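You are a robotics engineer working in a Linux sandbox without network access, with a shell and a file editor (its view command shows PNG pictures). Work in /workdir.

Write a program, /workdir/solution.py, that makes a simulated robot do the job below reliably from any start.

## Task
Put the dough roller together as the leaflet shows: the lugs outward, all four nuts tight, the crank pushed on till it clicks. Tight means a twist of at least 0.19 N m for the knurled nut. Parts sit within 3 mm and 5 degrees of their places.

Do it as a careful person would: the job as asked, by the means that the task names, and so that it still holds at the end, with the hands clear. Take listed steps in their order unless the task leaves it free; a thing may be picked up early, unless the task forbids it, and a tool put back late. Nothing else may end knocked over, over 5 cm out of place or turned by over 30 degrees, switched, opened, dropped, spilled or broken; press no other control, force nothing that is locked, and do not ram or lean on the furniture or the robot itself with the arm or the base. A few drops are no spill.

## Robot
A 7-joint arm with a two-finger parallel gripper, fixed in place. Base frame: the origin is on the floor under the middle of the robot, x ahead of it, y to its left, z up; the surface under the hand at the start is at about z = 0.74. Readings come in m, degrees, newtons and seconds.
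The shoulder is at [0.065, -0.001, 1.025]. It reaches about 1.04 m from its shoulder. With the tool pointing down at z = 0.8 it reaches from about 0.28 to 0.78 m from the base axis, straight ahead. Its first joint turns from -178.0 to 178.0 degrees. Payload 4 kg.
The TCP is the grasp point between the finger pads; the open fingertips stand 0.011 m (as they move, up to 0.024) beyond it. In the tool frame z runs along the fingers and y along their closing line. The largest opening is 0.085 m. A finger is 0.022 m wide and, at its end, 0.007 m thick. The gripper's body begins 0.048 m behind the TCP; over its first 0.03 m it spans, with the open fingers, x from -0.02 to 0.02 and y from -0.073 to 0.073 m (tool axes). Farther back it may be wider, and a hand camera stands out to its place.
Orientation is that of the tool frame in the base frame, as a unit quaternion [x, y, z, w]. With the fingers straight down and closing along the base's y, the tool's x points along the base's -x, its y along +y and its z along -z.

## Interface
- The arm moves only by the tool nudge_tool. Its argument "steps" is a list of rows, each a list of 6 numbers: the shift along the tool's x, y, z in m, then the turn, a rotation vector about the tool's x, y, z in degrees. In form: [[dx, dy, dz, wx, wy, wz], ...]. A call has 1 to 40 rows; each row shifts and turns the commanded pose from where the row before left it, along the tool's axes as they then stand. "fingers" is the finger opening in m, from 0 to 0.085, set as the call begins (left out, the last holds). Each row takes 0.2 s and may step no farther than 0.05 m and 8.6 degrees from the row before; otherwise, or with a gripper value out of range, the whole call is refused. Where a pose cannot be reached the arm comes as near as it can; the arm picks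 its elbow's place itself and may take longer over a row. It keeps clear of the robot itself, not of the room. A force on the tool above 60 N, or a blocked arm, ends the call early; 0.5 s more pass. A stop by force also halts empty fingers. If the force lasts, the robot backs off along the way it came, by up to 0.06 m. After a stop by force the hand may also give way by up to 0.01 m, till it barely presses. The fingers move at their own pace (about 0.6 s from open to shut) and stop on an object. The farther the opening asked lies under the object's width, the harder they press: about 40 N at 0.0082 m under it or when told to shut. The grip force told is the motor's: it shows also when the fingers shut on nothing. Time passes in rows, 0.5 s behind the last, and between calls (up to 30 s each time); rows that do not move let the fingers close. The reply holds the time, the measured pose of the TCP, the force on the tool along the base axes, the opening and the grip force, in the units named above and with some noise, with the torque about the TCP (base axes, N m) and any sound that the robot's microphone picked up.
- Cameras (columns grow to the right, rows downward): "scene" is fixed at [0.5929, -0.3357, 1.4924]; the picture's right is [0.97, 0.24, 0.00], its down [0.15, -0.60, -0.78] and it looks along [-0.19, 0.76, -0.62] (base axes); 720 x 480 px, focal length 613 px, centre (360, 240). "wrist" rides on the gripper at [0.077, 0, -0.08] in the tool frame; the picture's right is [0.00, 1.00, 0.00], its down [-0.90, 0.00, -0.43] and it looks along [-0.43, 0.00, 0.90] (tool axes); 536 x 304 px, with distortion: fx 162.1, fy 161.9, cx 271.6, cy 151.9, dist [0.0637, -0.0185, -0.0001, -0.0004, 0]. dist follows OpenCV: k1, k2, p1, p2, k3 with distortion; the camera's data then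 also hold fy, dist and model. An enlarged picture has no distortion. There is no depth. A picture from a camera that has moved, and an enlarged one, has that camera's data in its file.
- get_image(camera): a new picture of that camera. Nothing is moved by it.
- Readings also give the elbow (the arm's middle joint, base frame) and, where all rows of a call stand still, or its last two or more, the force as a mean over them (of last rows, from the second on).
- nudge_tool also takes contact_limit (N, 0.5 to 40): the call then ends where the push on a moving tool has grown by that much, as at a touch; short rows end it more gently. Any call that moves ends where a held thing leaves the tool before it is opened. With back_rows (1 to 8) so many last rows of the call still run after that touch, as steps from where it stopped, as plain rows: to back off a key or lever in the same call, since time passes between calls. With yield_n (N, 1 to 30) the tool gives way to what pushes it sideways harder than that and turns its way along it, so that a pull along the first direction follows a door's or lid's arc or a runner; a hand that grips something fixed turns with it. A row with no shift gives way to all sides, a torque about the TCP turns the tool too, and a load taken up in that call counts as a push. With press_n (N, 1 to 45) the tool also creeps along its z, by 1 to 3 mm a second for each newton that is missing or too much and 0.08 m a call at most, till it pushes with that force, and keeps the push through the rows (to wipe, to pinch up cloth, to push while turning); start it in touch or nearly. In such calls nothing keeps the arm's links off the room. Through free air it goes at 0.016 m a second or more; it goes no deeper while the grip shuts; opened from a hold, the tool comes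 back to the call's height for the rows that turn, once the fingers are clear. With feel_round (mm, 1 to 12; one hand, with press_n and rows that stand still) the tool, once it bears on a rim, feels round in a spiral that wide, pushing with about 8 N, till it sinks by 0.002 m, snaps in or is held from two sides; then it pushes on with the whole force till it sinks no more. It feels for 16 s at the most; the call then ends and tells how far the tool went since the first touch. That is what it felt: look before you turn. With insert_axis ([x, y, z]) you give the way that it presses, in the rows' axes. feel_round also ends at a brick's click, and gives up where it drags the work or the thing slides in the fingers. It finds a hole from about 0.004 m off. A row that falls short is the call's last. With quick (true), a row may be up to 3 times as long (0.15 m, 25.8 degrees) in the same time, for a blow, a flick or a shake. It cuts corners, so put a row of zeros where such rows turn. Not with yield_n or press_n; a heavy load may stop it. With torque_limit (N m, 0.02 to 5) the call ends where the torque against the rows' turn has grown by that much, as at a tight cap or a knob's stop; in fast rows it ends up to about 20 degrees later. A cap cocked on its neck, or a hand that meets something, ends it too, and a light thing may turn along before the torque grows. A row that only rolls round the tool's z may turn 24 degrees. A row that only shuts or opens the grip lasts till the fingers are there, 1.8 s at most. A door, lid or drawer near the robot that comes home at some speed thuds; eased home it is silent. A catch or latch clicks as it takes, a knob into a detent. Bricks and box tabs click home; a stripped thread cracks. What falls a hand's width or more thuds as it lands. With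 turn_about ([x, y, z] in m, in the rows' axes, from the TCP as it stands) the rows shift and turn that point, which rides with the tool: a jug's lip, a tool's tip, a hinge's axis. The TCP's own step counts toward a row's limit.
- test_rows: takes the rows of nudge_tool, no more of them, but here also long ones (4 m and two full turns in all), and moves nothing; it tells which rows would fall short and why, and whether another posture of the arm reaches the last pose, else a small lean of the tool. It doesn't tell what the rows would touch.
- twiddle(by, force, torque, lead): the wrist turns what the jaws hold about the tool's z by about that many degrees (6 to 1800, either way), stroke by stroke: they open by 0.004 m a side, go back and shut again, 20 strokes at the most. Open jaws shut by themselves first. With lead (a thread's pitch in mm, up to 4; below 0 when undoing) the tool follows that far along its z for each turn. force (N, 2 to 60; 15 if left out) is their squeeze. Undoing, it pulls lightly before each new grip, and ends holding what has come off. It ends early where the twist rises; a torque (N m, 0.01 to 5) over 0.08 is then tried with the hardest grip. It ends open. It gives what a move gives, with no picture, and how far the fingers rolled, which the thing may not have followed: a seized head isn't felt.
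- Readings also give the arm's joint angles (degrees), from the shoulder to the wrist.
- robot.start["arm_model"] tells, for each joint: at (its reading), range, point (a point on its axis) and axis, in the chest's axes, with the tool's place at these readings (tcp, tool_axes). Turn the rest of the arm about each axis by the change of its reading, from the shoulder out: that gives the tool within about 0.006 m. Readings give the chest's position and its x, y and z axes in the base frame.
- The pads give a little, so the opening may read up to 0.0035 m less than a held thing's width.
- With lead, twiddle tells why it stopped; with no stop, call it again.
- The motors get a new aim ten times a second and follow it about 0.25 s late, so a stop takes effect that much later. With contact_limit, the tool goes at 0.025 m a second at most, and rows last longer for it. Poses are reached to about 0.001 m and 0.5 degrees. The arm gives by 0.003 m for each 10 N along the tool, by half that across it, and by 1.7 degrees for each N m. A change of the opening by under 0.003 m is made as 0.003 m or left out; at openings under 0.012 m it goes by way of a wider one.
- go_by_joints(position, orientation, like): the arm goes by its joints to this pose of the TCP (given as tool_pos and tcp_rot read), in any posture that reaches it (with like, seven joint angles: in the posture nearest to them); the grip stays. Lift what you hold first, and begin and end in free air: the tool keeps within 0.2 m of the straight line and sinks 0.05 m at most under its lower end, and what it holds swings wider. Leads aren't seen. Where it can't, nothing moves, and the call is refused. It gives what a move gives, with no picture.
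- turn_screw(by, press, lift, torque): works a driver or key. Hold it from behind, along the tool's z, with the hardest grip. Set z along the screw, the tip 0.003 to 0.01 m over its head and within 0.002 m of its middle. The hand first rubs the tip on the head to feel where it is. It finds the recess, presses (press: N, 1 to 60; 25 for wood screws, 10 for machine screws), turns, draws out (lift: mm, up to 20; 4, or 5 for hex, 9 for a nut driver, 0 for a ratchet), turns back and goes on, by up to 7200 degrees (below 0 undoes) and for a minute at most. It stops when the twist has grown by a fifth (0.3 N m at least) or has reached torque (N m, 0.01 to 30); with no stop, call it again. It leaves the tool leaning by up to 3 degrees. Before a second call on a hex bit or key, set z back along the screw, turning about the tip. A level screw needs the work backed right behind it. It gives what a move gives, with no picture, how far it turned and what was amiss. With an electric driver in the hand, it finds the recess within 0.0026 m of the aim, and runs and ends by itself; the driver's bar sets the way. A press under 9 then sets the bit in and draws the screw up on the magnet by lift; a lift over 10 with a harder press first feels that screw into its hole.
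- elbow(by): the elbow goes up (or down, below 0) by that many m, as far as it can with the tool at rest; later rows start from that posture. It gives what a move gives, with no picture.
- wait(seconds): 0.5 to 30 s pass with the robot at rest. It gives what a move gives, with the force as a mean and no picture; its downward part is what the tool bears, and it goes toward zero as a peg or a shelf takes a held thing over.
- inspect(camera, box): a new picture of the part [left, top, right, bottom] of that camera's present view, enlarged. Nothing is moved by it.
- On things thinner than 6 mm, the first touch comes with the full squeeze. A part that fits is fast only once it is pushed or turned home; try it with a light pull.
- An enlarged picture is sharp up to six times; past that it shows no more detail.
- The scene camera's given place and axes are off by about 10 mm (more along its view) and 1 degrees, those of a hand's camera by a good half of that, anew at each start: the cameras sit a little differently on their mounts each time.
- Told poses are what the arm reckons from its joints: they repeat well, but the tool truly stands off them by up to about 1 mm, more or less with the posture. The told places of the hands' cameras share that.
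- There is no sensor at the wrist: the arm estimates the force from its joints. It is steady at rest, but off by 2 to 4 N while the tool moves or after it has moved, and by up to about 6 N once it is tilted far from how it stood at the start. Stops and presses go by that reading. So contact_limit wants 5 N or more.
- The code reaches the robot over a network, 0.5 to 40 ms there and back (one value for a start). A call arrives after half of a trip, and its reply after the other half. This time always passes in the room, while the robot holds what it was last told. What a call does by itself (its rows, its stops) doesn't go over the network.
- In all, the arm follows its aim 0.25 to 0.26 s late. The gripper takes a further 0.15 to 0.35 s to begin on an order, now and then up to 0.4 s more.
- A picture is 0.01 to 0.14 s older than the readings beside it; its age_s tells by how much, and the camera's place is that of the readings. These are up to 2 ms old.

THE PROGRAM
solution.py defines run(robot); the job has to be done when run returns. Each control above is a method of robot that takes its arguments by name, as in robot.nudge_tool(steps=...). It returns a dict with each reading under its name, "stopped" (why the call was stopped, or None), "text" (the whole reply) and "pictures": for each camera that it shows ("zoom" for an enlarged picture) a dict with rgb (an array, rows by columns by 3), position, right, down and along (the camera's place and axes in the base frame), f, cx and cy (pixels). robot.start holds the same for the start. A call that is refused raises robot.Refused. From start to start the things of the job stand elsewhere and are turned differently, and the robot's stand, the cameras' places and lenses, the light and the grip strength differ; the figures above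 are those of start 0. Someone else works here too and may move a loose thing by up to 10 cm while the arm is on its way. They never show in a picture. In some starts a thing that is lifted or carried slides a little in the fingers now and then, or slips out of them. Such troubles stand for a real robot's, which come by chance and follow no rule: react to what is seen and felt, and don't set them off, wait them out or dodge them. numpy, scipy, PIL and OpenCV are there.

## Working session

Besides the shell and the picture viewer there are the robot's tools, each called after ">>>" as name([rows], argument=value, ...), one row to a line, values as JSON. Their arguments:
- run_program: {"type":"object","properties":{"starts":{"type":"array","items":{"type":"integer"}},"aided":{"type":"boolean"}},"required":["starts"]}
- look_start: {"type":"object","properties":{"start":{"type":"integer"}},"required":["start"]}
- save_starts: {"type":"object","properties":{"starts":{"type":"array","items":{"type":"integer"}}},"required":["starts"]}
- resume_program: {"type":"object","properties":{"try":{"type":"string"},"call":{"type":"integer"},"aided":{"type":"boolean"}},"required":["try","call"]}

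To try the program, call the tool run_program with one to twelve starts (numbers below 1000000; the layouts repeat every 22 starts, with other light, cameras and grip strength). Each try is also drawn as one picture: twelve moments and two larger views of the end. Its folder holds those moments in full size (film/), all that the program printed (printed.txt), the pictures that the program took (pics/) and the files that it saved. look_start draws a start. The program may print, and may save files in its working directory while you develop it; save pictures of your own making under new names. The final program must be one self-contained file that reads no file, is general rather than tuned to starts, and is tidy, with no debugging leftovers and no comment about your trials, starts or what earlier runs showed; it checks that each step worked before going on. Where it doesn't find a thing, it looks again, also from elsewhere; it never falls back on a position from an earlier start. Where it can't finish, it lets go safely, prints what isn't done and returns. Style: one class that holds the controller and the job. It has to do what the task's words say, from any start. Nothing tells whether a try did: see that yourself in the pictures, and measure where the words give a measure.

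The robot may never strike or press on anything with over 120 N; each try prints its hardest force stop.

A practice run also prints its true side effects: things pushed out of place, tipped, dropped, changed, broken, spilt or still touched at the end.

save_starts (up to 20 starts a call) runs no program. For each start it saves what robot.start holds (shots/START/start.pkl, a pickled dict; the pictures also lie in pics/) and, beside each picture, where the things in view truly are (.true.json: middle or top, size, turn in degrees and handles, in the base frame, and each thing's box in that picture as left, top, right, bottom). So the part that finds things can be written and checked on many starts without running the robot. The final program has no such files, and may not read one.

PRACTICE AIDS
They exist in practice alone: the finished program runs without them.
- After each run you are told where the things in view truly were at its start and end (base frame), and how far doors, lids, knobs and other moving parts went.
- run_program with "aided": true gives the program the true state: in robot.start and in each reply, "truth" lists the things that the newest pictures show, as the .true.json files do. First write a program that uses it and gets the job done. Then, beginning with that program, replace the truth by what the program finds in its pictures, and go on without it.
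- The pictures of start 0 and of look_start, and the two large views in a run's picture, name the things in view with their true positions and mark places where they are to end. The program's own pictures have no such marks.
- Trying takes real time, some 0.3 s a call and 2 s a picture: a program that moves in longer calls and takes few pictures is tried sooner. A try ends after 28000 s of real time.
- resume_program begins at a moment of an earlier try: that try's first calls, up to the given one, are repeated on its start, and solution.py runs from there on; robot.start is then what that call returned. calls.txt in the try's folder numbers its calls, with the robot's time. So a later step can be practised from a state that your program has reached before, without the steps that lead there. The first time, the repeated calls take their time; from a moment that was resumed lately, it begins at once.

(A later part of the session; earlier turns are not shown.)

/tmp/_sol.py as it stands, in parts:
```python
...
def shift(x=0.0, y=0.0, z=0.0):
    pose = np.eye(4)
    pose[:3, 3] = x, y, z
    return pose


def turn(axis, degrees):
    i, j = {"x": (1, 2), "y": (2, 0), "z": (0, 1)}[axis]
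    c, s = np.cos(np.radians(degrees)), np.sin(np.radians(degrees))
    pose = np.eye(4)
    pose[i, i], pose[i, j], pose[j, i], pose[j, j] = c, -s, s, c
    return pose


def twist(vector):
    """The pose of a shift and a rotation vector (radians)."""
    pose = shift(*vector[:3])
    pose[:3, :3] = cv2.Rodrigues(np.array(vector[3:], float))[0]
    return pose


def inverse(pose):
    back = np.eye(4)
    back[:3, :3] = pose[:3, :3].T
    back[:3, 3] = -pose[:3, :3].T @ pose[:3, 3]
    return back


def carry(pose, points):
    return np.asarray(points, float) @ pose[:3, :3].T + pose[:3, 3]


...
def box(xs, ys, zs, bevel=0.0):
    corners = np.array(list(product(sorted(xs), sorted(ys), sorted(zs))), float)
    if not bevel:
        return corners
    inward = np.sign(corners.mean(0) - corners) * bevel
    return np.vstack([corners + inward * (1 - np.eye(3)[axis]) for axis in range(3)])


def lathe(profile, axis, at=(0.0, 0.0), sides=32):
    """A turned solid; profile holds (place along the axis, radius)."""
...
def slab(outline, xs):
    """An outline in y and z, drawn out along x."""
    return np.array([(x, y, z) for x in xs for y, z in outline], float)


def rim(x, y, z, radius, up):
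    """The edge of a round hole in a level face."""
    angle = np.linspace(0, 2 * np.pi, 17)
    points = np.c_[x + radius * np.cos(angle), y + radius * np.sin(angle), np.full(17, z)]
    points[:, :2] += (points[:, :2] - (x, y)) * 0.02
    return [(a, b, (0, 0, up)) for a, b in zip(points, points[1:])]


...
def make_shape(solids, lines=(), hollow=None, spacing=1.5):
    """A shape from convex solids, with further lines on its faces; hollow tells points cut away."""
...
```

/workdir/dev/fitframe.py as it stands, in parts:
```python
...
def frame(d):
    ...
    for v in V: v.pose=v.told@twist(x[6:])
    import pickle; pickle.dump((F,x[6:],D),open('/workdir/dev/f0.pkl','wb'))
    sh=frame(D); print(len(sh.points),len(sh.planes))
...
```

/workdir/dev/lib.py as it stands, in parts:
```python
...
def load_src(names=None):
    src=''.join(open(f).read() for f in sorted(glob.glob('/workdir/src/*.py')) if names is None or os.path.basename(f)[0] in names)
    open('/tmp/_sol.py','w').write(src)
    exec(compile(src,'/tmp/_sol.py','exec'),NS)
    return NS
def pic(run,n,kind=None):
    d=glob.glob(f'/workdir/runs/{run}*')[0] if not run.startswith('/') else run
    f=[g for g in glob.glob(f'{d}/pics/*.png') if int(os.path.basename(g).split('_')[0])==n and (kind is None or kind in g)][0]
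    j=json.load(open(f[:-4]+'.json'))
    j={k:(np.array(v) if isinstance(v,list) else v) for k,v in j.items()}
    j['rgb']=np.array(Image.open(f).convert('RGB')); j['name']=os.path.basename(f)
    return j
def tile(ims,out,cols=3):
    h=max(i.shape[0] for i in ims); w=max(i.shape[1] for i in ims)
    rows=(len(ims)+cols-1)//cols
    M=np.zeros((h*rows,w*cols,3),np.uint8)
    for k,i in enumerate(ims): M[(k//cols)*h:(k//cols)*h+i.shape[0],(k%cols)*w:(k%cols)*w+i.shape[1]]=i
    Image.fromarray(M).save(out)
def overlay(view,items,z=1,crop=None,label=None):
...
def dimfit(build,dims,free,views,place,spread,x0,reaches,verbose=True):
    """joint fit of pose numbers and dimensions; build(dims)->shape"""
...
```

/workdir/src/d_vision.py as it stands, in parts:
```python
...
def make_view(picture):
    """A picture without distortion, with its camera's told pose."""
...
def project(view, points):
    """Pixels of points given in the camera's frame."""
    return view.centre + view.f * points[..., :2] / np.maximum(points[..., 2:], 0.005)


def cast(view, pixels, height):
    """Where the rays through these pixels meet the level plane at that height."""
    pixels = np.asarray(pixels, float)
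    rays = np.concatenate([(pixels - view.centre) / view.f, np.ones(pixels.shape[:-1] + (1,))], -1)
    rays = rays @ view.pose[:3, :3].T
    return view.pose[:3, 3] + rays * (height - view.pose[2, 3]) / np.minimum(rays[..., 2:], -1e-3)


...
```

View /workdir/dev/m.png

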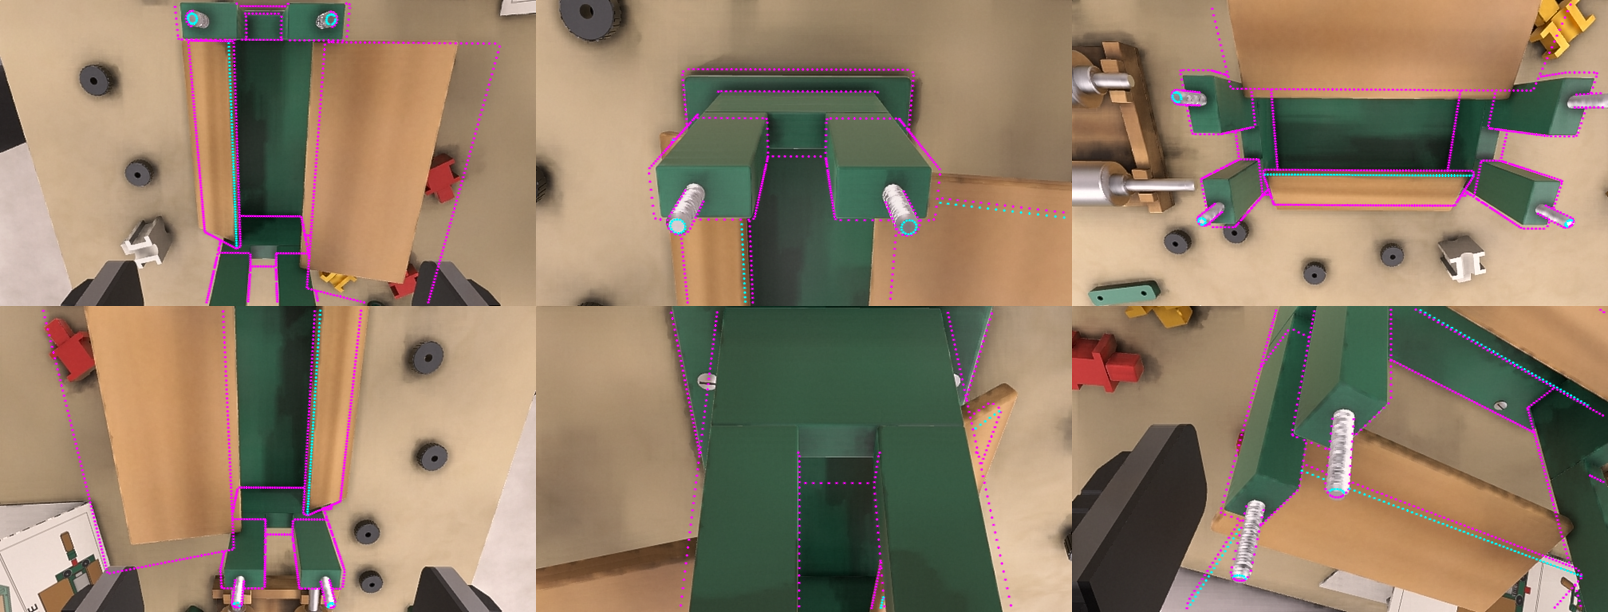

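```bash
cd /workdir && cat > dev/fitframe2.py << 'EOF'
import sys; sys.path.insert(0,'/workdir/dev')
from fitframe import *
import pickle
F0,m0,D=pickle.load(open('/workdir/dev/f0.pkl','rb'))
ns=[4,5,6,10,11,14,15,16,20,21,22,25,26,31,34,35,42,43]
V=[make_view(pic('004',n)) for n in ns]
D.update(floor=72,yo=40,hy0=30,hz0=122,hy1=105,hz1=150,ly0=-64,bx=113,by=57)
def place(x,v): return F0@twist([x[0],x[1],x[2],x[10],x[11],x[3]]), v.told@twist(x[4:10])
sp=[.005,.005,1e-7,.02,.005,.005,.01,.01,.01,.01,.002,.002]
x=np.r_[0,0,0,0,m0,0,0]
free=['bx','by','bz','cx','t','yo','yi','floor','top','tip','sr','sy','hy0','hz0','hy1','hz1','ht','hx','ly0','lz0','ly1','lz1','lt','lx']
for rs in ([.006,.006,.004],[.003,.003,.002],[.001,.001,.001]):
    x,D=dimfit(frame,D,free,V,place,sp,x,rs); print((x*1000).round(2))
pickle.dump((place(x,V[0])[0],x[4:10],D),open('/workdir/dev/f1.pkl','wb'))
sh=frame(D);F=place(x,V[0])[0]
tile([overlay(V[ns.index(n)],[(sh,F)]) for n in (4,10,14,20,35,42,16,31,34)],'/workdir/dev/m.png')
EOF
time python3 dev/fitframe2.py
```

```text
{'bx': 111.67, 'by': 59.61, 'bz': 9.27, 'cx': 96.9, 't': 15.91, 'yo': 39.84, 'yi': 12.49, 'floor': 69.76, 'top': 155.28, 'tip': 181.39, 'sr': 2.97, 'sy': 28.96, 'hy0': 31.41, 'hz0': 105.25, 'hy1': 100.97, 'hz1': 150.73, 'ht': -0.23, 'hx': 88.6, 'ly0': -68.06, 'lz0': 36.31, 'ly1': -27.42, 'lz1': 64.84, 'lt': 5.97, 'lx': 88.76} res [0.28 0.42 0.57 0.36 0.46 0.17 0.23 0.16 0.21 0.52 0.16 0.29 0.25 0.37
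 0.3  0.41 0.27 0.24]
[-0.23 -0.15 -0.    2.13 -3.73  4.27 11.93  0.18 -0.29 -0.89 -0.53  0.25]
{'bx': 111.62, 'by': 59.6, 'bz': 9.17, 'cx': 96.91, 't': 15.85, 'yo': 39.84, 'yi': 12.46, 'floor': 69.83, 'top': 155.21, 'tip': 181.3, 'sr': 2.98, 'sy': 28.97, 'hy0': 30.98, 'hz0': 105.11, 'hy1': 101.31, 'hz1': 150.93, 'ht': 0.69, 'hx': 88.59, 'ly0': -68.07, 'lz0': 36.22, 'ly1': -27.39, 'lz1': 64.72, 'lt': 5.92, 'lx': 88.77} res [0.3  0.44 0.51 0.34 0.44 0.17 0.18 0.17 0.19 0.44 0.15 0.25 0.23 0.33
 0.29 0.41 0.21 0.27]
[-0.23 -0.15 -0.    2.25 -3.78  4.23 12.01  0.19 -0.1  -1.06 -0.55  0.23]
{'bx': 111.67, 'by': 59.59, 'bz': 9.04, 'cx': 96.91, 't': 15.82, 'yo': 39.84, 'yi': 12.46, 'floor': 69.71, 'top': 155.1, 'tip': 181.18, 'sr': 2.99, 'sy': 28.97, 'hy0': 31.33, 'hz0': 104.57, 'hy1': 101.66, 'hz1': 150.25, 'ht': -0.4, 'hx': 88.69, 'ly0': -68.07, 'lz0': 36.1, 'ly1': -27.38, 'lz1': 64.62, 'lt': 5.89, 'lx': 88.77} res [0.31 0.35 0.47 0.33 0.43 0.16 0.18 0.15 0.17 0.39 0.14 0.26 0.22 0.28
 0.31 0.39 0.2  0.25]
[-0.23 -0.14 -0.    2.36 -3.81  4.16 12.12  0.12  0.04 -1.19 -0.49  0.19]
real	0m21.235s
user	0m34.203s
sys	0m1.028s
```

View /workdir/dev/m.png

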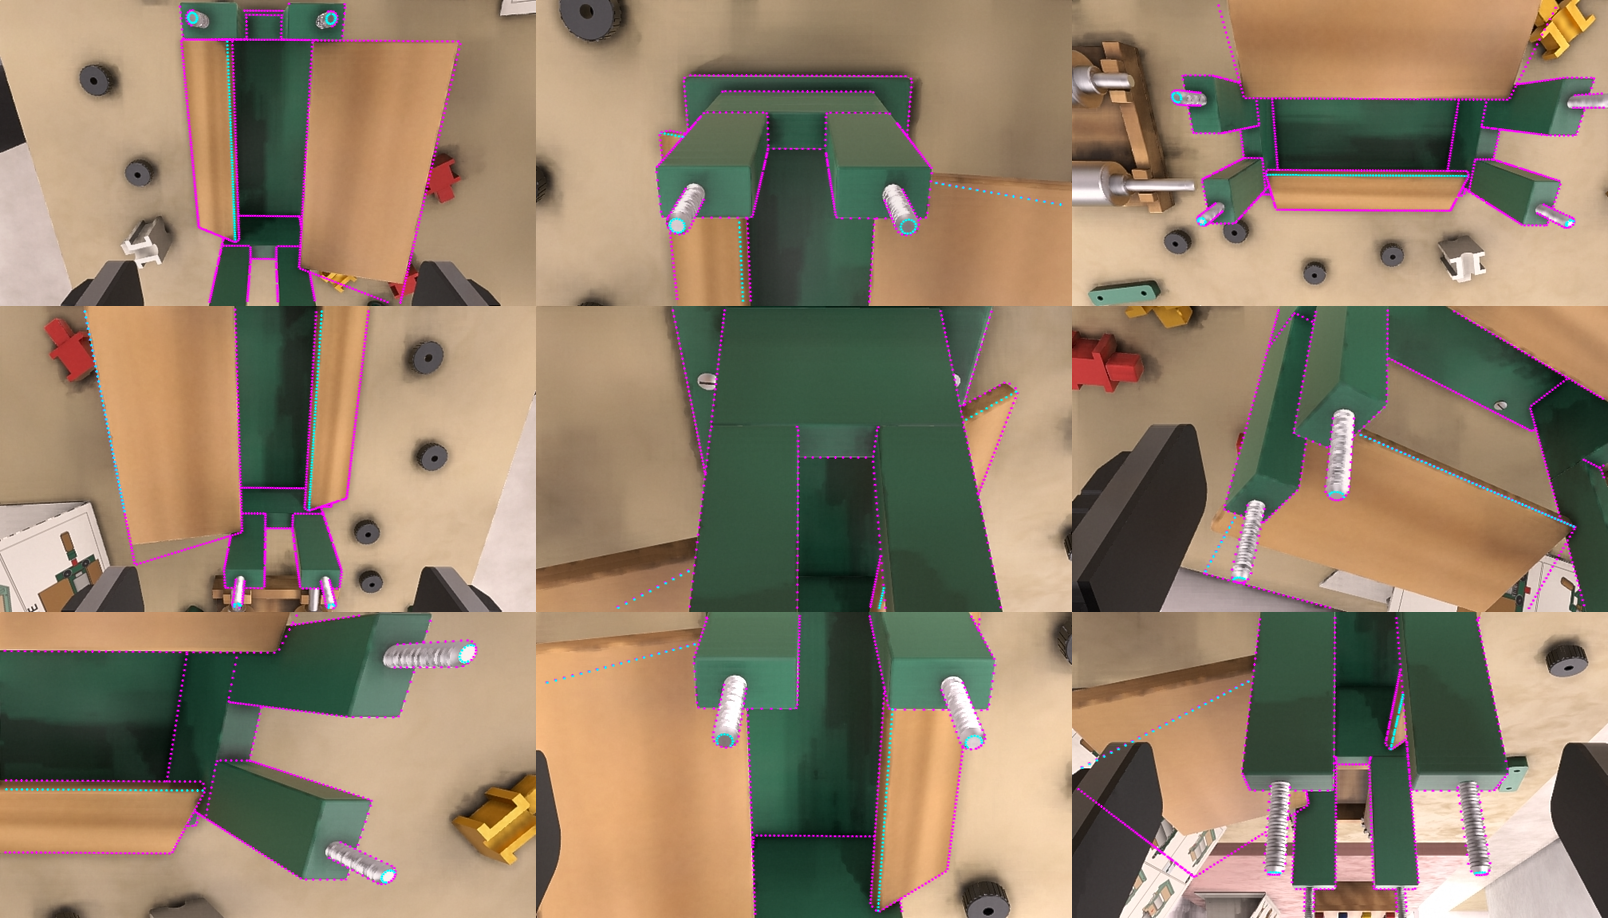

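```bash
cd /workdir && cat > dev/fitframe3.py << 'EOF'
import sys; sys.path.insert(0,'/workdir/dev')
from fitframe import *
import pickle
F0,m0,D=pickle.load(open('/workdir/dev/f1.pkl','rb'))
ns=[4,5,6,10,11,14,15,16,20,21,22,25,26,31,34,35,42,43]
V=[make_view(pic('004',n)) for n in ns]
D.update(hy0=31,hz0=108,hy1=112,hz1=131,ht=5)
def place(x,v): return F0@twist([x[0],x[1],x[2],x[10],x[11],x[3]]), v.told@twist(x[4:10])
sp=[.005,.005,1e-7,.02,.005,.005,.01,.01,.01,.01,.002,.002]
x=np.r_[0,0,0,0,m0,0,0]
free=['hy0','hz0','hy1','hz1','ht','hx']
x,D=dimfit(frame,D,free,V,place,sp,x,[.006,.004,.003,.002,.001]); print((x*1000).round(2))
M=twist(x[4:10]); print(F0)
def block(d):
    h=d['h']
    S=[box((d['g'],d['xo']),(-d['w'],d['w']),(0,h)),box((-d['xi'],-d['g']),(-d['w'],d['w']),(0,h)),box((-d['g'],d['g']),(-d['web'],d['web']),(0,h)),
       box((d['xo'],d['lx']),(-d['lw'],d['lw']),(d['l0'],d['l1']),0.8)]
    L=[]; hol=None
    if d['gr']>0:
        L=[((-d['xi'],s*d['gr'],h),(d['xo'],s*d['gr'],h),(0,0,1)) for s in (-1,1)]
        hol=lambda p:(np.abs(p[:,1])<d['gr']+0.3)&(p[:,2]>h-1)&(p[:,0]<d['xo']+.1)
    return make_shape(S,L,hol,1.0)
ims=[]
for name,nn,c,yaw,dd in (('bush',(52,56,59),(0.557,0.205),8,dict(h=20,l0=1,l1=13,gr=6.2)),('spacer',(67,73,79),(0.369,0.274),-120,dict(h=46,l0=16,l1=30,gr=6.2)),('press',(87,94,100),(0.622,0.45),163,dict(h=20,l0=7,l1=19,gr=0))):
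    d=dict(g=8.5,xo=13.4,xi=13.4,w=18,web=12,lx=31,lw=7.5); d.update(dd)
    W=[make_view(pic('004',n)) for n in nn]
    B0=shift(*c,.74)@turn('z',yaw)@shift(-.009)
    def pl(x,v):
        k=[i for i,w in enumerate(W) if w is v][0]
        return B0@twist([x[0],x[1],0,0,0,x[2]]),shift(*x[3+3*k:6+3*k])@v.told@M
    fr=['g','xo','w','web','lx','lw','l0','l1','h']+(['gr'] if d['gr'] else [])
    def bb(d): return block({**d,'xi':d['xo']})
    x,d=dimfit(bb,d,fr,W,pl,[.003,.003,.03]+[.00003]*9,np.zeros(12),[.003,.002,.002,.001,.0006,.0006]); print(name,(x*1000).round(2))
    for w in W: ims.append(overlay(w,[(bb(d),pl(x,w)[0])]))
tile(ims,'/workdir/dev/m.png')
EOF
time python3 dev/fitframe3.py
```

```text
{'hy0': 31.34, 'hz0': 104.57, 'hy1': 113.58, 'hz1': 125.07, 'ht': -0.06, 'hx': 88.78} res [0.24 0.29 0.45 0.34 0.4  0.18 0.18 0.16 0.2  0.35 0.15 0.26 0.22 0.34
 0.28 0.41 0.17 0.26]
[ 0.000e+00  0.000e+00 -0.000e+00 -4.000e-02 -3.800e+00  4.180e+00
  1.212e+01  2.100e-01 -1.000e-02 -1.210e+00  1.000e-02  7.000e-02]
[[ 7.07199606e-01  7.07013781e-01  4.80233956e-04  3.81787354e-01]
 [-7.07013919e-01  7.07199599e-01  2.14076380e-04  4.52594472e-01]
 [-1.88266310e-04 -4.90926823e-04  9.99999862e-01  7.40000000e-01]
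 [ 0.00000000e+00  0.00000000e+00  0.00000000e+00  1.00000000e+00]]
{'g': 8.48, 'xo': 13.23, 'w': 18.03, 'web': 12.04, 'lx': 30.78, 'lw': 7.42, 'l0': 0.02, 'l1': 12.17, 'h': 19.4, 'gr': 6.35} res [0.2  0.18 0.12]
bush [ 0.33 -0.    2.83  0.08 -0.01 -0.02 -0.11 -0.01  0.03  0.03  0.02 -0.01]
{'g': 8.48, 'xo': 13.27, 'w': 18.03, 'web': 12.06, 'lx': 31.09, 'lw': 7.5, 'l0': 16.61, 'l1': 28.42, 'h': 45.37, 'gr': 6.29} res [0.11 0.21 0.08]
spacer [ 0.56 -0.22  9.42  0.   -0.03 -0.02  0.02  0.05  0.   -0.02 -0.03  0.02]
{'g': 8.49, 'xo': 13.24, 'w': 18.03, 'web': 12.05, 'lx': 30.87, 'lw': 7.37, 'l0': 6.39, 'l1': 18.92, 'h': 19.46} res [0.13 0.23 0.19]
press [ 0.46 -0.5   5.61 -0.03  0.03  0.02  0.05 -0.06 -0.01 -0.02  0.04 -0.01]
real	0m7.625s
user	0m10.413s
sys	0m0.302s
```

View /workdir/dev/m.png

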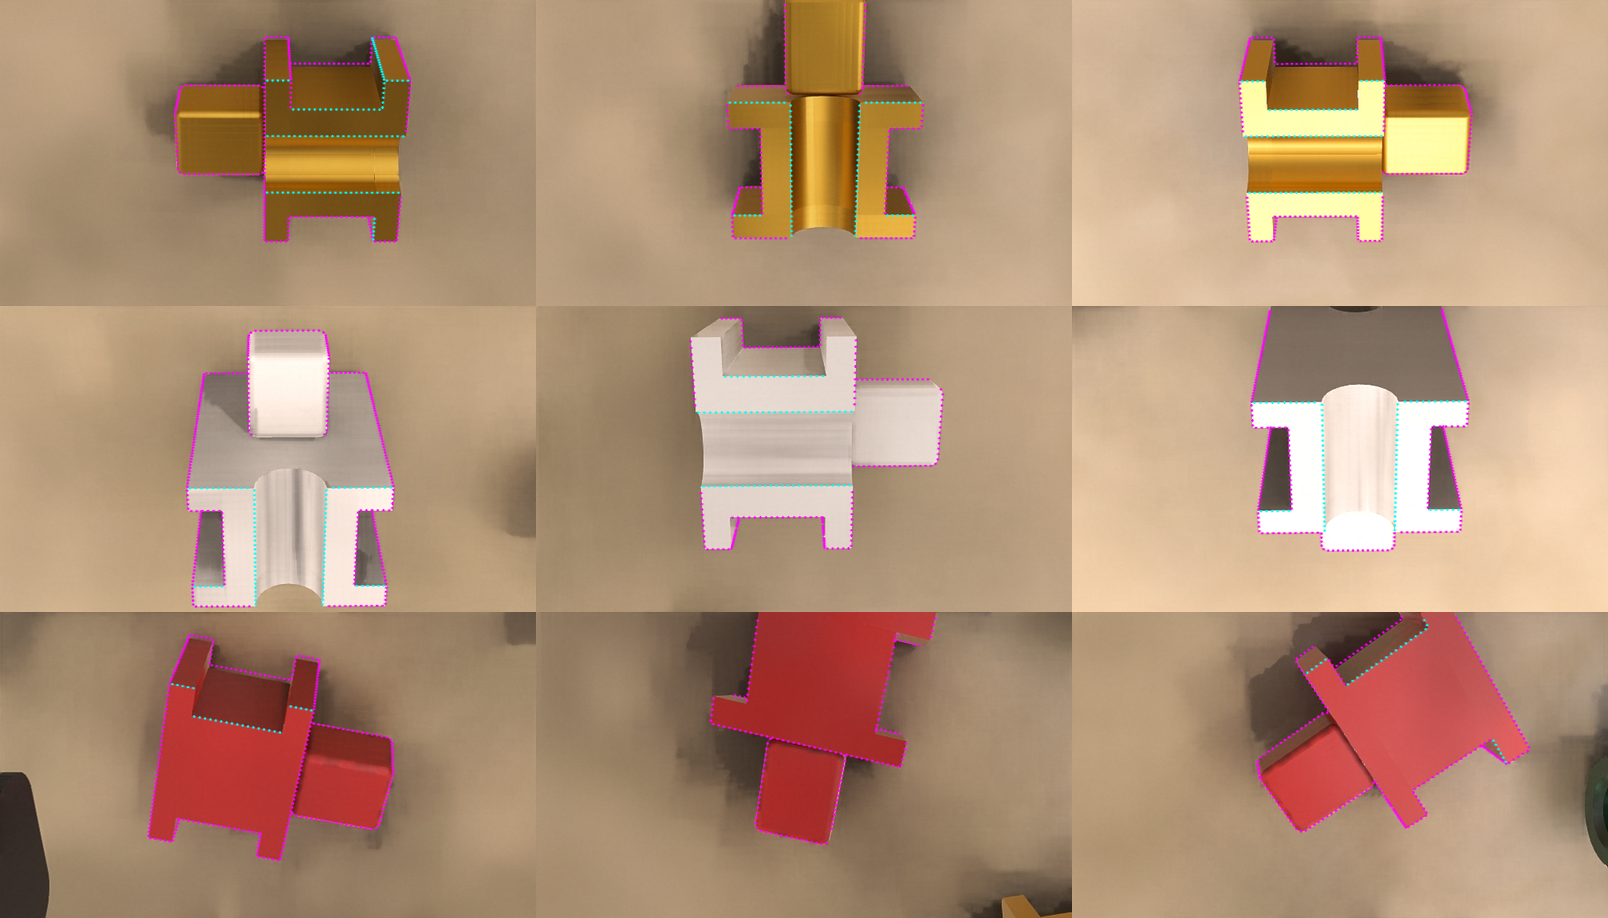

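```bash
cd /workdir
cat > dev/fitrest.py << 'EOF'
import sys; sys.path.insert(0,'/workdir/dev')
from lib import *
globals().update(load_src('abd'))
from scipy.optimize import least_squares
P={n:make_view(pic('005',n)) for n in (6,7,8,9,10,15,16,17,18,19,24,25,30,31,38,43,50,55,60,67,72,77)}
# mount from hole centres
obs=[(38,(260,134),0,.756),(43,(263,158),0,.756),(50,(143,151),1,.752),(50,(391,150),2,.752),(55,(259,34),3,.752),(55,(262,240),4,.752),(60,(146,133),2,.752),(60,(397,134),1,.752)]
import itertools
def res(x,obs):
    r=[]
    for n,uv,k,z in obs:
        r+=list(project(P[n],carry(inverse(P[n].told@twist(x[:6])),[x[6+2*k],x[7+2*k],z]))-uv)
    return r
print([cast(P[n],uv,z).round(4) for n,uv,k,z in obs])
def bridge(d):
    a=np.radians(np.arange(0,91,22.5)); r=d['r']
    o=[(sx*(d['w']-r+r*np.cos(t)),sy*(d['l']-r+r*np.sin(t))) for sx in(-1,1) for sy in (-1,1) for t in a]
    return make_shape([[(x,y,z) for x,y in o for z in (0,d['h'])]],rim(0,d['s'],d['h'],d['hr'],1)+rim(0,-d['s'],d['h'],d['hr'],1),None,1.0)
B0=shift(.34,.062,.74)@turn('z',-82)
W=[P[50],P[55],P[60]]
ims=[]
def pl(x,v): return B0@twist([x[0],x[1],0,0,0,x[2]]),v.told@twist(x[3:9])
d=dict(r=5,w=11,l=42,h=12,s=29,hr=3.3)
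sp=[.0003,.0003,.01,.005,.005,.01,.005,.005,.005]
x,_=dimfit(bridge,d,[],W,pl,sp,np.zeros(9),[.012,.01,.008,.005,.003,.002,.001]); print((x*1e3).round(2))
x,d=dimfit(bridge,d,['r','w','hr','s'],W,pl,sp,x,[.001,.001,.0006]); print((x*1e3).round(2))
for w in W: ims.append(overlay(w,[(bridge(d),pl(x,w)[0])]))
M=twist(x[3:9]); np.save('/workdir/dev/m2.npy',x[3:9])
def nut(d): return make_shape([lathe([(0,d['r']),(d['h'],d['r'])],'z')],rim(0,0,d['h'],d['hr'],1),None,1.0)
W=[P[38],P[43]]; B0=shift(.319,.352,.74)
def pl(x,v): return B0@twist([x[0],x[1],0,0,0,0]),v.told@M
x,d=dimfit(nut,dict(r=13,h=16,hr=3.2),['r','h','hr'],W,pl,[.002,.002],np.zeros(2),[.003,.002,.001,.001]); print((x*1e3).round(2))
for w in W: ims.append(overlay(w,[(nut(d),pl(x,w)[0])]))
def crank(d):
    return make_shape([lathe([(0,d['hr']),(d['hl'],d['hr'])],'x'),box((d['a0'],d['a1']),(0,d['al']),(-d['ah'],d['ah']),1.0),
       lathe([(d['a1'],d['g0']),(d['a1']+d['c'],d['gr']),(d['gl']-d['c'],d['gr']),(d['gl'],d['g0'])],'x',(d['gy'],0))],(),None,1.0)
W=[P[67],P[72],P[77]]; B0=shift(.524,-.148,.752)@turn('z',26-90)@shift(-.0435,-.033)
def pl(x,v): return B0@twist([x[0],x[1],0,0,0,x[2]]),v.told@M
d=dict(hr=12,hl=28,a0=19,a1=27,al=72,ah=7,g0=7,c=6,gr=12,gl=87,gy=66)
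x,d=dimfit(crank,d,list(d),W,pl,[.002,.002,.02],np.zeros(3),[.004,.003,.002,.001,.001]); print((x*1e3).round(2))
for w in W: ims.append(overlay(w,[(crank(d),pl(x,w)[0])]))
tile(ims,'/workdir/dev/m.png')
EOF
time python3 dev/fitrest.py
```

```text
[array([0.3208, 0.358 , 0.756 ]), array([0.3201, 0.3508, 0.756 ]), array([0.3672, 0.0601, 0.752 ]), array([0.3138, 0.0525, 0.752 ]), array([0.3679, 0.0657, 0.752 ]), array([0.3146, 0.0583, 0.752 ]), array([0.3131, 0.061 , 0.752 ]), array([0.3664, 0.0686, 0.752 ])]
{} res [0.15 0.34 0.73]
[-0.51 -0.16  2.55 -0.62  3.76 -9.25 -7.36  2.79 -1.64]
{'r': 5.18, 'w': 11.02, 'hr': 3.46, 's': 29.01} res [0.09 0.12 0.1 ]
[ -0.53  -0.17   3.14  -0.63   3.33  -9.07 -10.09   2.84  -2.1 ]
{'r': 12.91, 'h': 16.12, 'hr': 3.37} res [1.05 0.41]
[-0.31  0.14]
{'hr': 12.1, 'hl': 25.66, 'a0': 17.51, 'a1': 25.61, 'al': 71.77, 'ah': 6.23, 'g0': 7.84, 'c': 5.8, 'gr': 12.08, 'gl': 86.68, 'gy': 65.75} res [0.18 0.53 0.17]
[-0.12  0.67 -8.8 ]
real	0m5.439s
user	0m8.132s
sys	0m0.311s
```

View /workdir/dev/m.png

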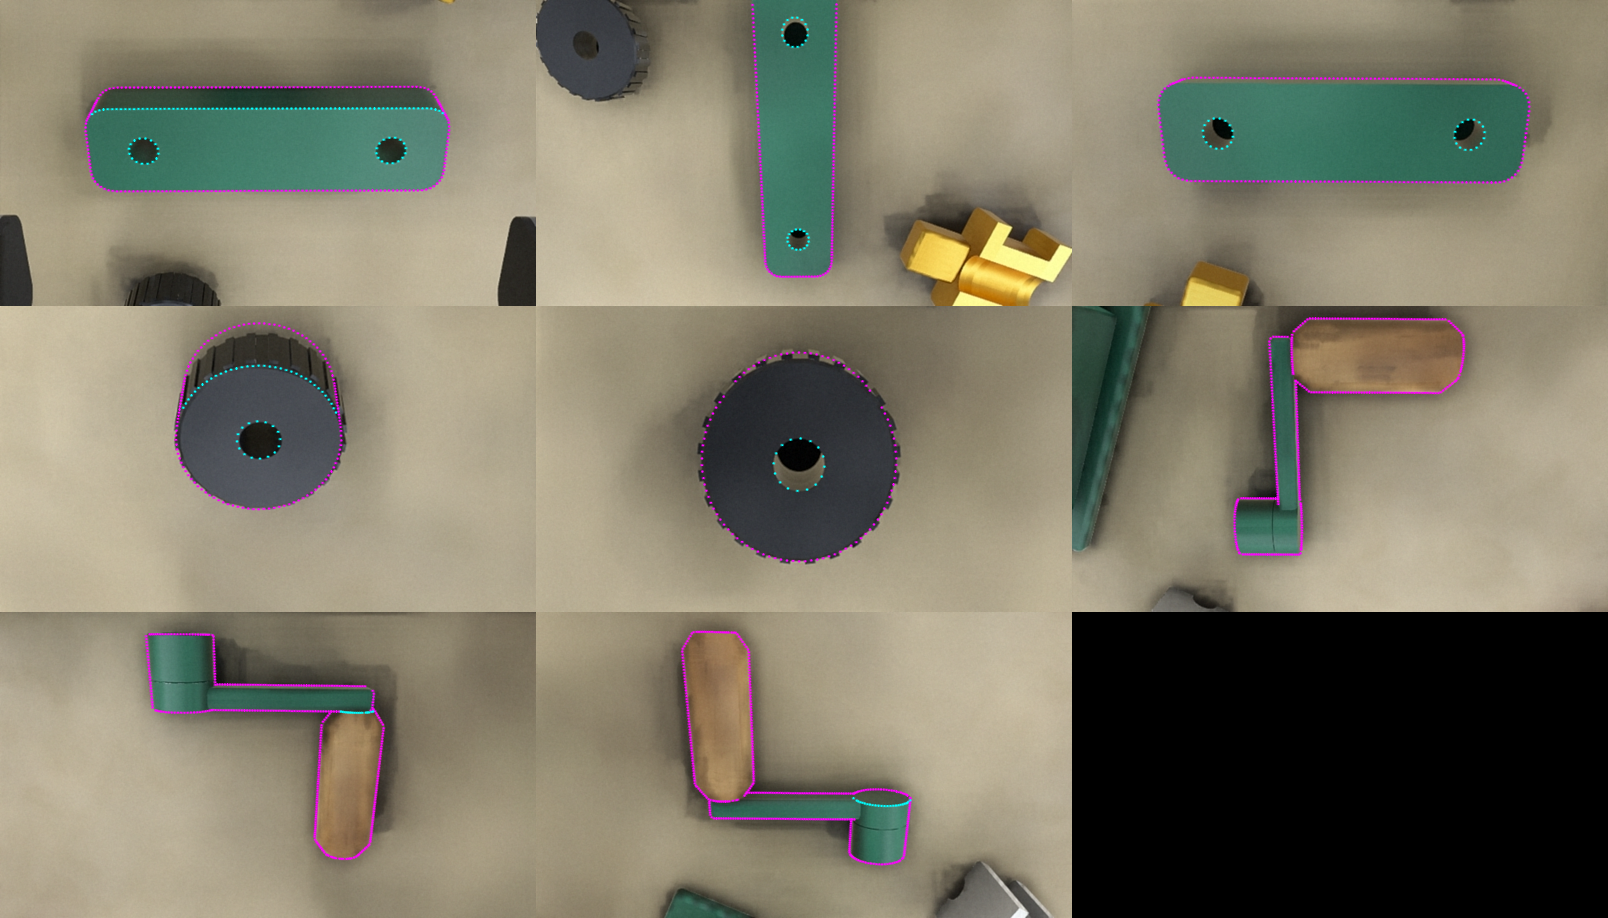

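```bash
cd /workdir && cat > dev/fitrest2.py << 'EOF'
import sys; sys.path.insert(0,'/workdir/dev')
from lib import *
globals().update(load_src('abd'))
P={n:make_view(pic('005',n)) for n in (6,7,8,9,10,15,16,17,18,19,24,25,30,31,38,43)}
m=np.load('/workdir/dev/m2.npy'); M=twist(m); ims=[]
def nut(d): return make_shape([lathe([(d['z0'],d['r']),(d['h'],d['r'])],'z')],rim(0,0,d['h'],d['hr'],1),None,1.0)
W=[P[38],P[43]]; B0=shift(.319,.352,.74)
def pl(x,v): return B0@twist([x[0],x[1],0,0,0,0]),v.told@M
x,d=dimfit(nut,dict(r=13,h=16,hr=3.2,z0=4),['r','h','hr','z0'],W,pl,[.002,.002],np.zeros(2),[.002,.002,.001,.001]); print((x*1e3).round(2))
def rol(d,y,end):
    return [lathe([(d['b0'],d['br']),(d['b1'],d['br'])],'x',(y,34),48),lathe([(d['b1'],d['cr']),(d['c1'],d['cr'])],'x',(y,34)),
      lathe([(d['c1'],6),(end-1.2,6),(end,4.8)],'x',(y,34),24),lathe([(d['s0'],4.8),(d['s0']+1.2,6),(d['g0'],6)],'x',(y,34),24),lathe([(d['g0'],d['gr']),(d['g1'],d['gr'])],'x',(y,34))]
def both(d):
    S=rol(d,-d['y'],d['e1'])+rol(d,d['y'],d['e2'])
    S+=[box((-d['px'],d['px']),(-d['py'],d['py']),(0,d['pz']))]
    for s in (-1,1):
        xs=(s*d['r0'],s*d['r1'])
        S+=[box(xs,(-d['ry'],d['ry']),(d['pz'],d['rz']),.7)]
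        for y in (-d['y'],d['y']):
            for t in (-1,1): S+=[box(xs,(y+t*d['k0'],y+t*d['k1']),(d['rz'],37),.7)]
    return make_shape(S,(),None,2.0)
d=dict(b0=-73,b1=75,br=23,cr=11,c1=87,s0=-110,g0=-87,g1=-75,gr=25.5,y=46,e1=148,e2=110,px=104,py=75,pz=6,r0=92,r1=104,ry=75,rz=28,k0=7,k1=15)
W=[P[n] for n in (6,7,8,9,10,15,16,17,18,19,24,25,30,31)]; B0=shift(.5,.372,.74)@turn('z',-105)
def pl(x,v): return B0@twist([x[0],x[1],0,0,0,x[2]]),v.told@M@twist(x[3:9])
sp=[.0003,.0005,.005,.0005,.0005,.001,.002,.002,.002]
fr=[k for k in d if k not in('gr',)]
x,d=dimfit(both,d,fr,W,pl,sp,np.zeros(9),[.004,.003,.003,.002,.001,.001]); print((x*1e3).round(2))
sh=both(d)
for n in (6,7,9,15,16,18,19,25,30): ims.append(overlay(P[n],[(sh,pl(x,P[n])[0])]))
tile(ims,'/workdir/dev/m.png')
EOF
time python3 dev/fitrest2.py
```

```text
{'r': 13.1, 'h': 15.85, 'hr': 3.37, 'z0': 4.83} res [1.02 1.15]
[-0.16  0.16]
{'b0': -69.01, 'b1': 77.18, 'br': 22.03, 'cr': 11.29, 'c1': 89.07, 's0': -110.11, 'g0': -88.54, 'g1': -71.32, 'y': 45.03, 'e1': 147.38, 'e2': 109.91, 'px': 103.72, 'py': 72.63, 'pz': 6.4, 'r0': 90.01, 'r1': 104.08, 'ry': 75.78, 'rz': 28.1, 'k0': 7.51, 'k1': 16.85} res [0.59 0.49 0.53 0.48 0.47 0.45 0.62 0.47 0.56 0.51 0.57 0.65 0.69 0.63]
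[ -0.38   1.27 -10.     0.35  -0.74  -0.48  -5.11  -0.89   0.06]
real	0m31.746s
user	0m39.054s
sys	0m2.331s
```

View /workdir/dev/m.png

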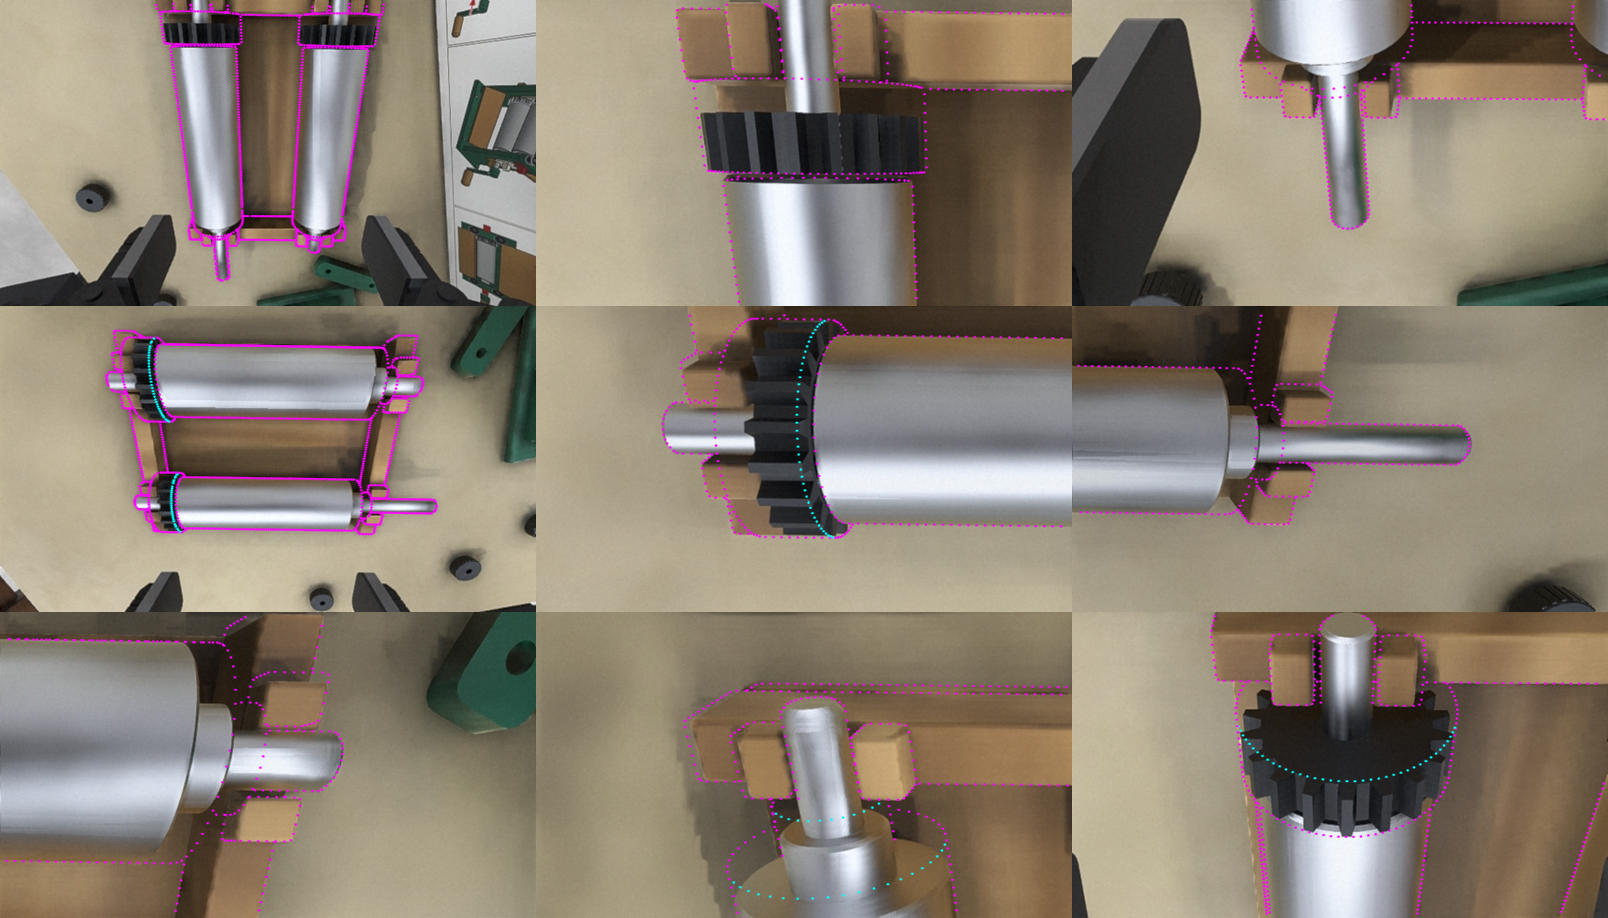

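```bash
cd /workdir && python3 - << 'EOF'
s=open('dev/fitrest2.py').read()
s=s.replace("lathe([(d['g0'],d['gr']),(d['g1'],d['gr'])],'x',(y,34))]","lathe([(d['g0'],d['rr']),(d['g1'],d['rr'])],'x',(y,34))]+[carry(shift(0,y,34)@turn('x',22.5*k+(d['p1'] if y<0 else d['p2'])),slab([(-d['t0'],d['rr']-.5),(d['t0'],d['rr']-.5),(d['t1'],d['gr']),(-d['t1'],d['gr'])],(d['g0'],d['g1']))) for k in range(16)]")
s=s.replace("d=dict(b0=-73,b1=75,br=23,cr=11,c1=87,s0=-110,g0=-87,g1=-75,gr=25.5,y=46,e1=148,e2=110,px=104,py=75,pz=6,r0=92,r1=104,ry=75,rz=28,k0=7,k1=15)","d=dict(b0=-70,b1=70,br=22,cr=11,c1=82,s0=-110,g0=-82,g1=-71,gr=26,y=45,e1=148,e2=110,px=104,py=72,pz=6,r0=90,r1=104,ry=75,rz=28,k0=7,k1=15,rr=20,t0=3,t1=1.2,p1=0,p2=11.25)")
s=s.replace("fr=[k for k in d if k not in('gr',)]","fr=[k for k in d if k not in('px','py','pz','ry','rz','k0','r0','r1','s0','e2')]").replace("[.004,.003,.003,.002,.001,.001]","[.002,.002,.0015,.001,.001]").replace("np.zeros(9),","np.array([-0.38,1.27,-10,.35,-.74,-.48,-5.11,-.89,0])/1e3,")
s=s.replace("(6,7,9,15,16,18,19,25,30)","(7,16,17,19,25,30)")
open('dev/fitrest2.py','w').write(s)
EOF
time python3 dev/fitrest2.py
```

```text
{'r': 13.1, 'h': 15.85, 'hr': 3.37, 'z0': 4.83} res [1.02 1.15]
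[-0.16  0.16]
{'b0': -69.01, 'b1': 69.13, 'br': 22.01, 'cr': 11.03, 'c1': 81.62, 'g0': -82.53, 'g1': -71.06, 'gr': 24.99, 'y': 44.98, 'e1': 147.33, 'k1': 15.11, 'rr': 20.73, 't0': 4.77, 't1': 1.43, 'p1': -1.55, 'p2': 10.74} res [0.45 0.43 0.64 0.37 0.49 0.58 0.72 0.62 0.51 0.34 0.76 0.72 0.84 0.84]
[-0.46  1.25 -8.45  0.03 -0.63 -0.21 -4.18  0.39 -1.1 ]
real	0m28.365s
user	0m27.599s
sys	0m2.629s
```

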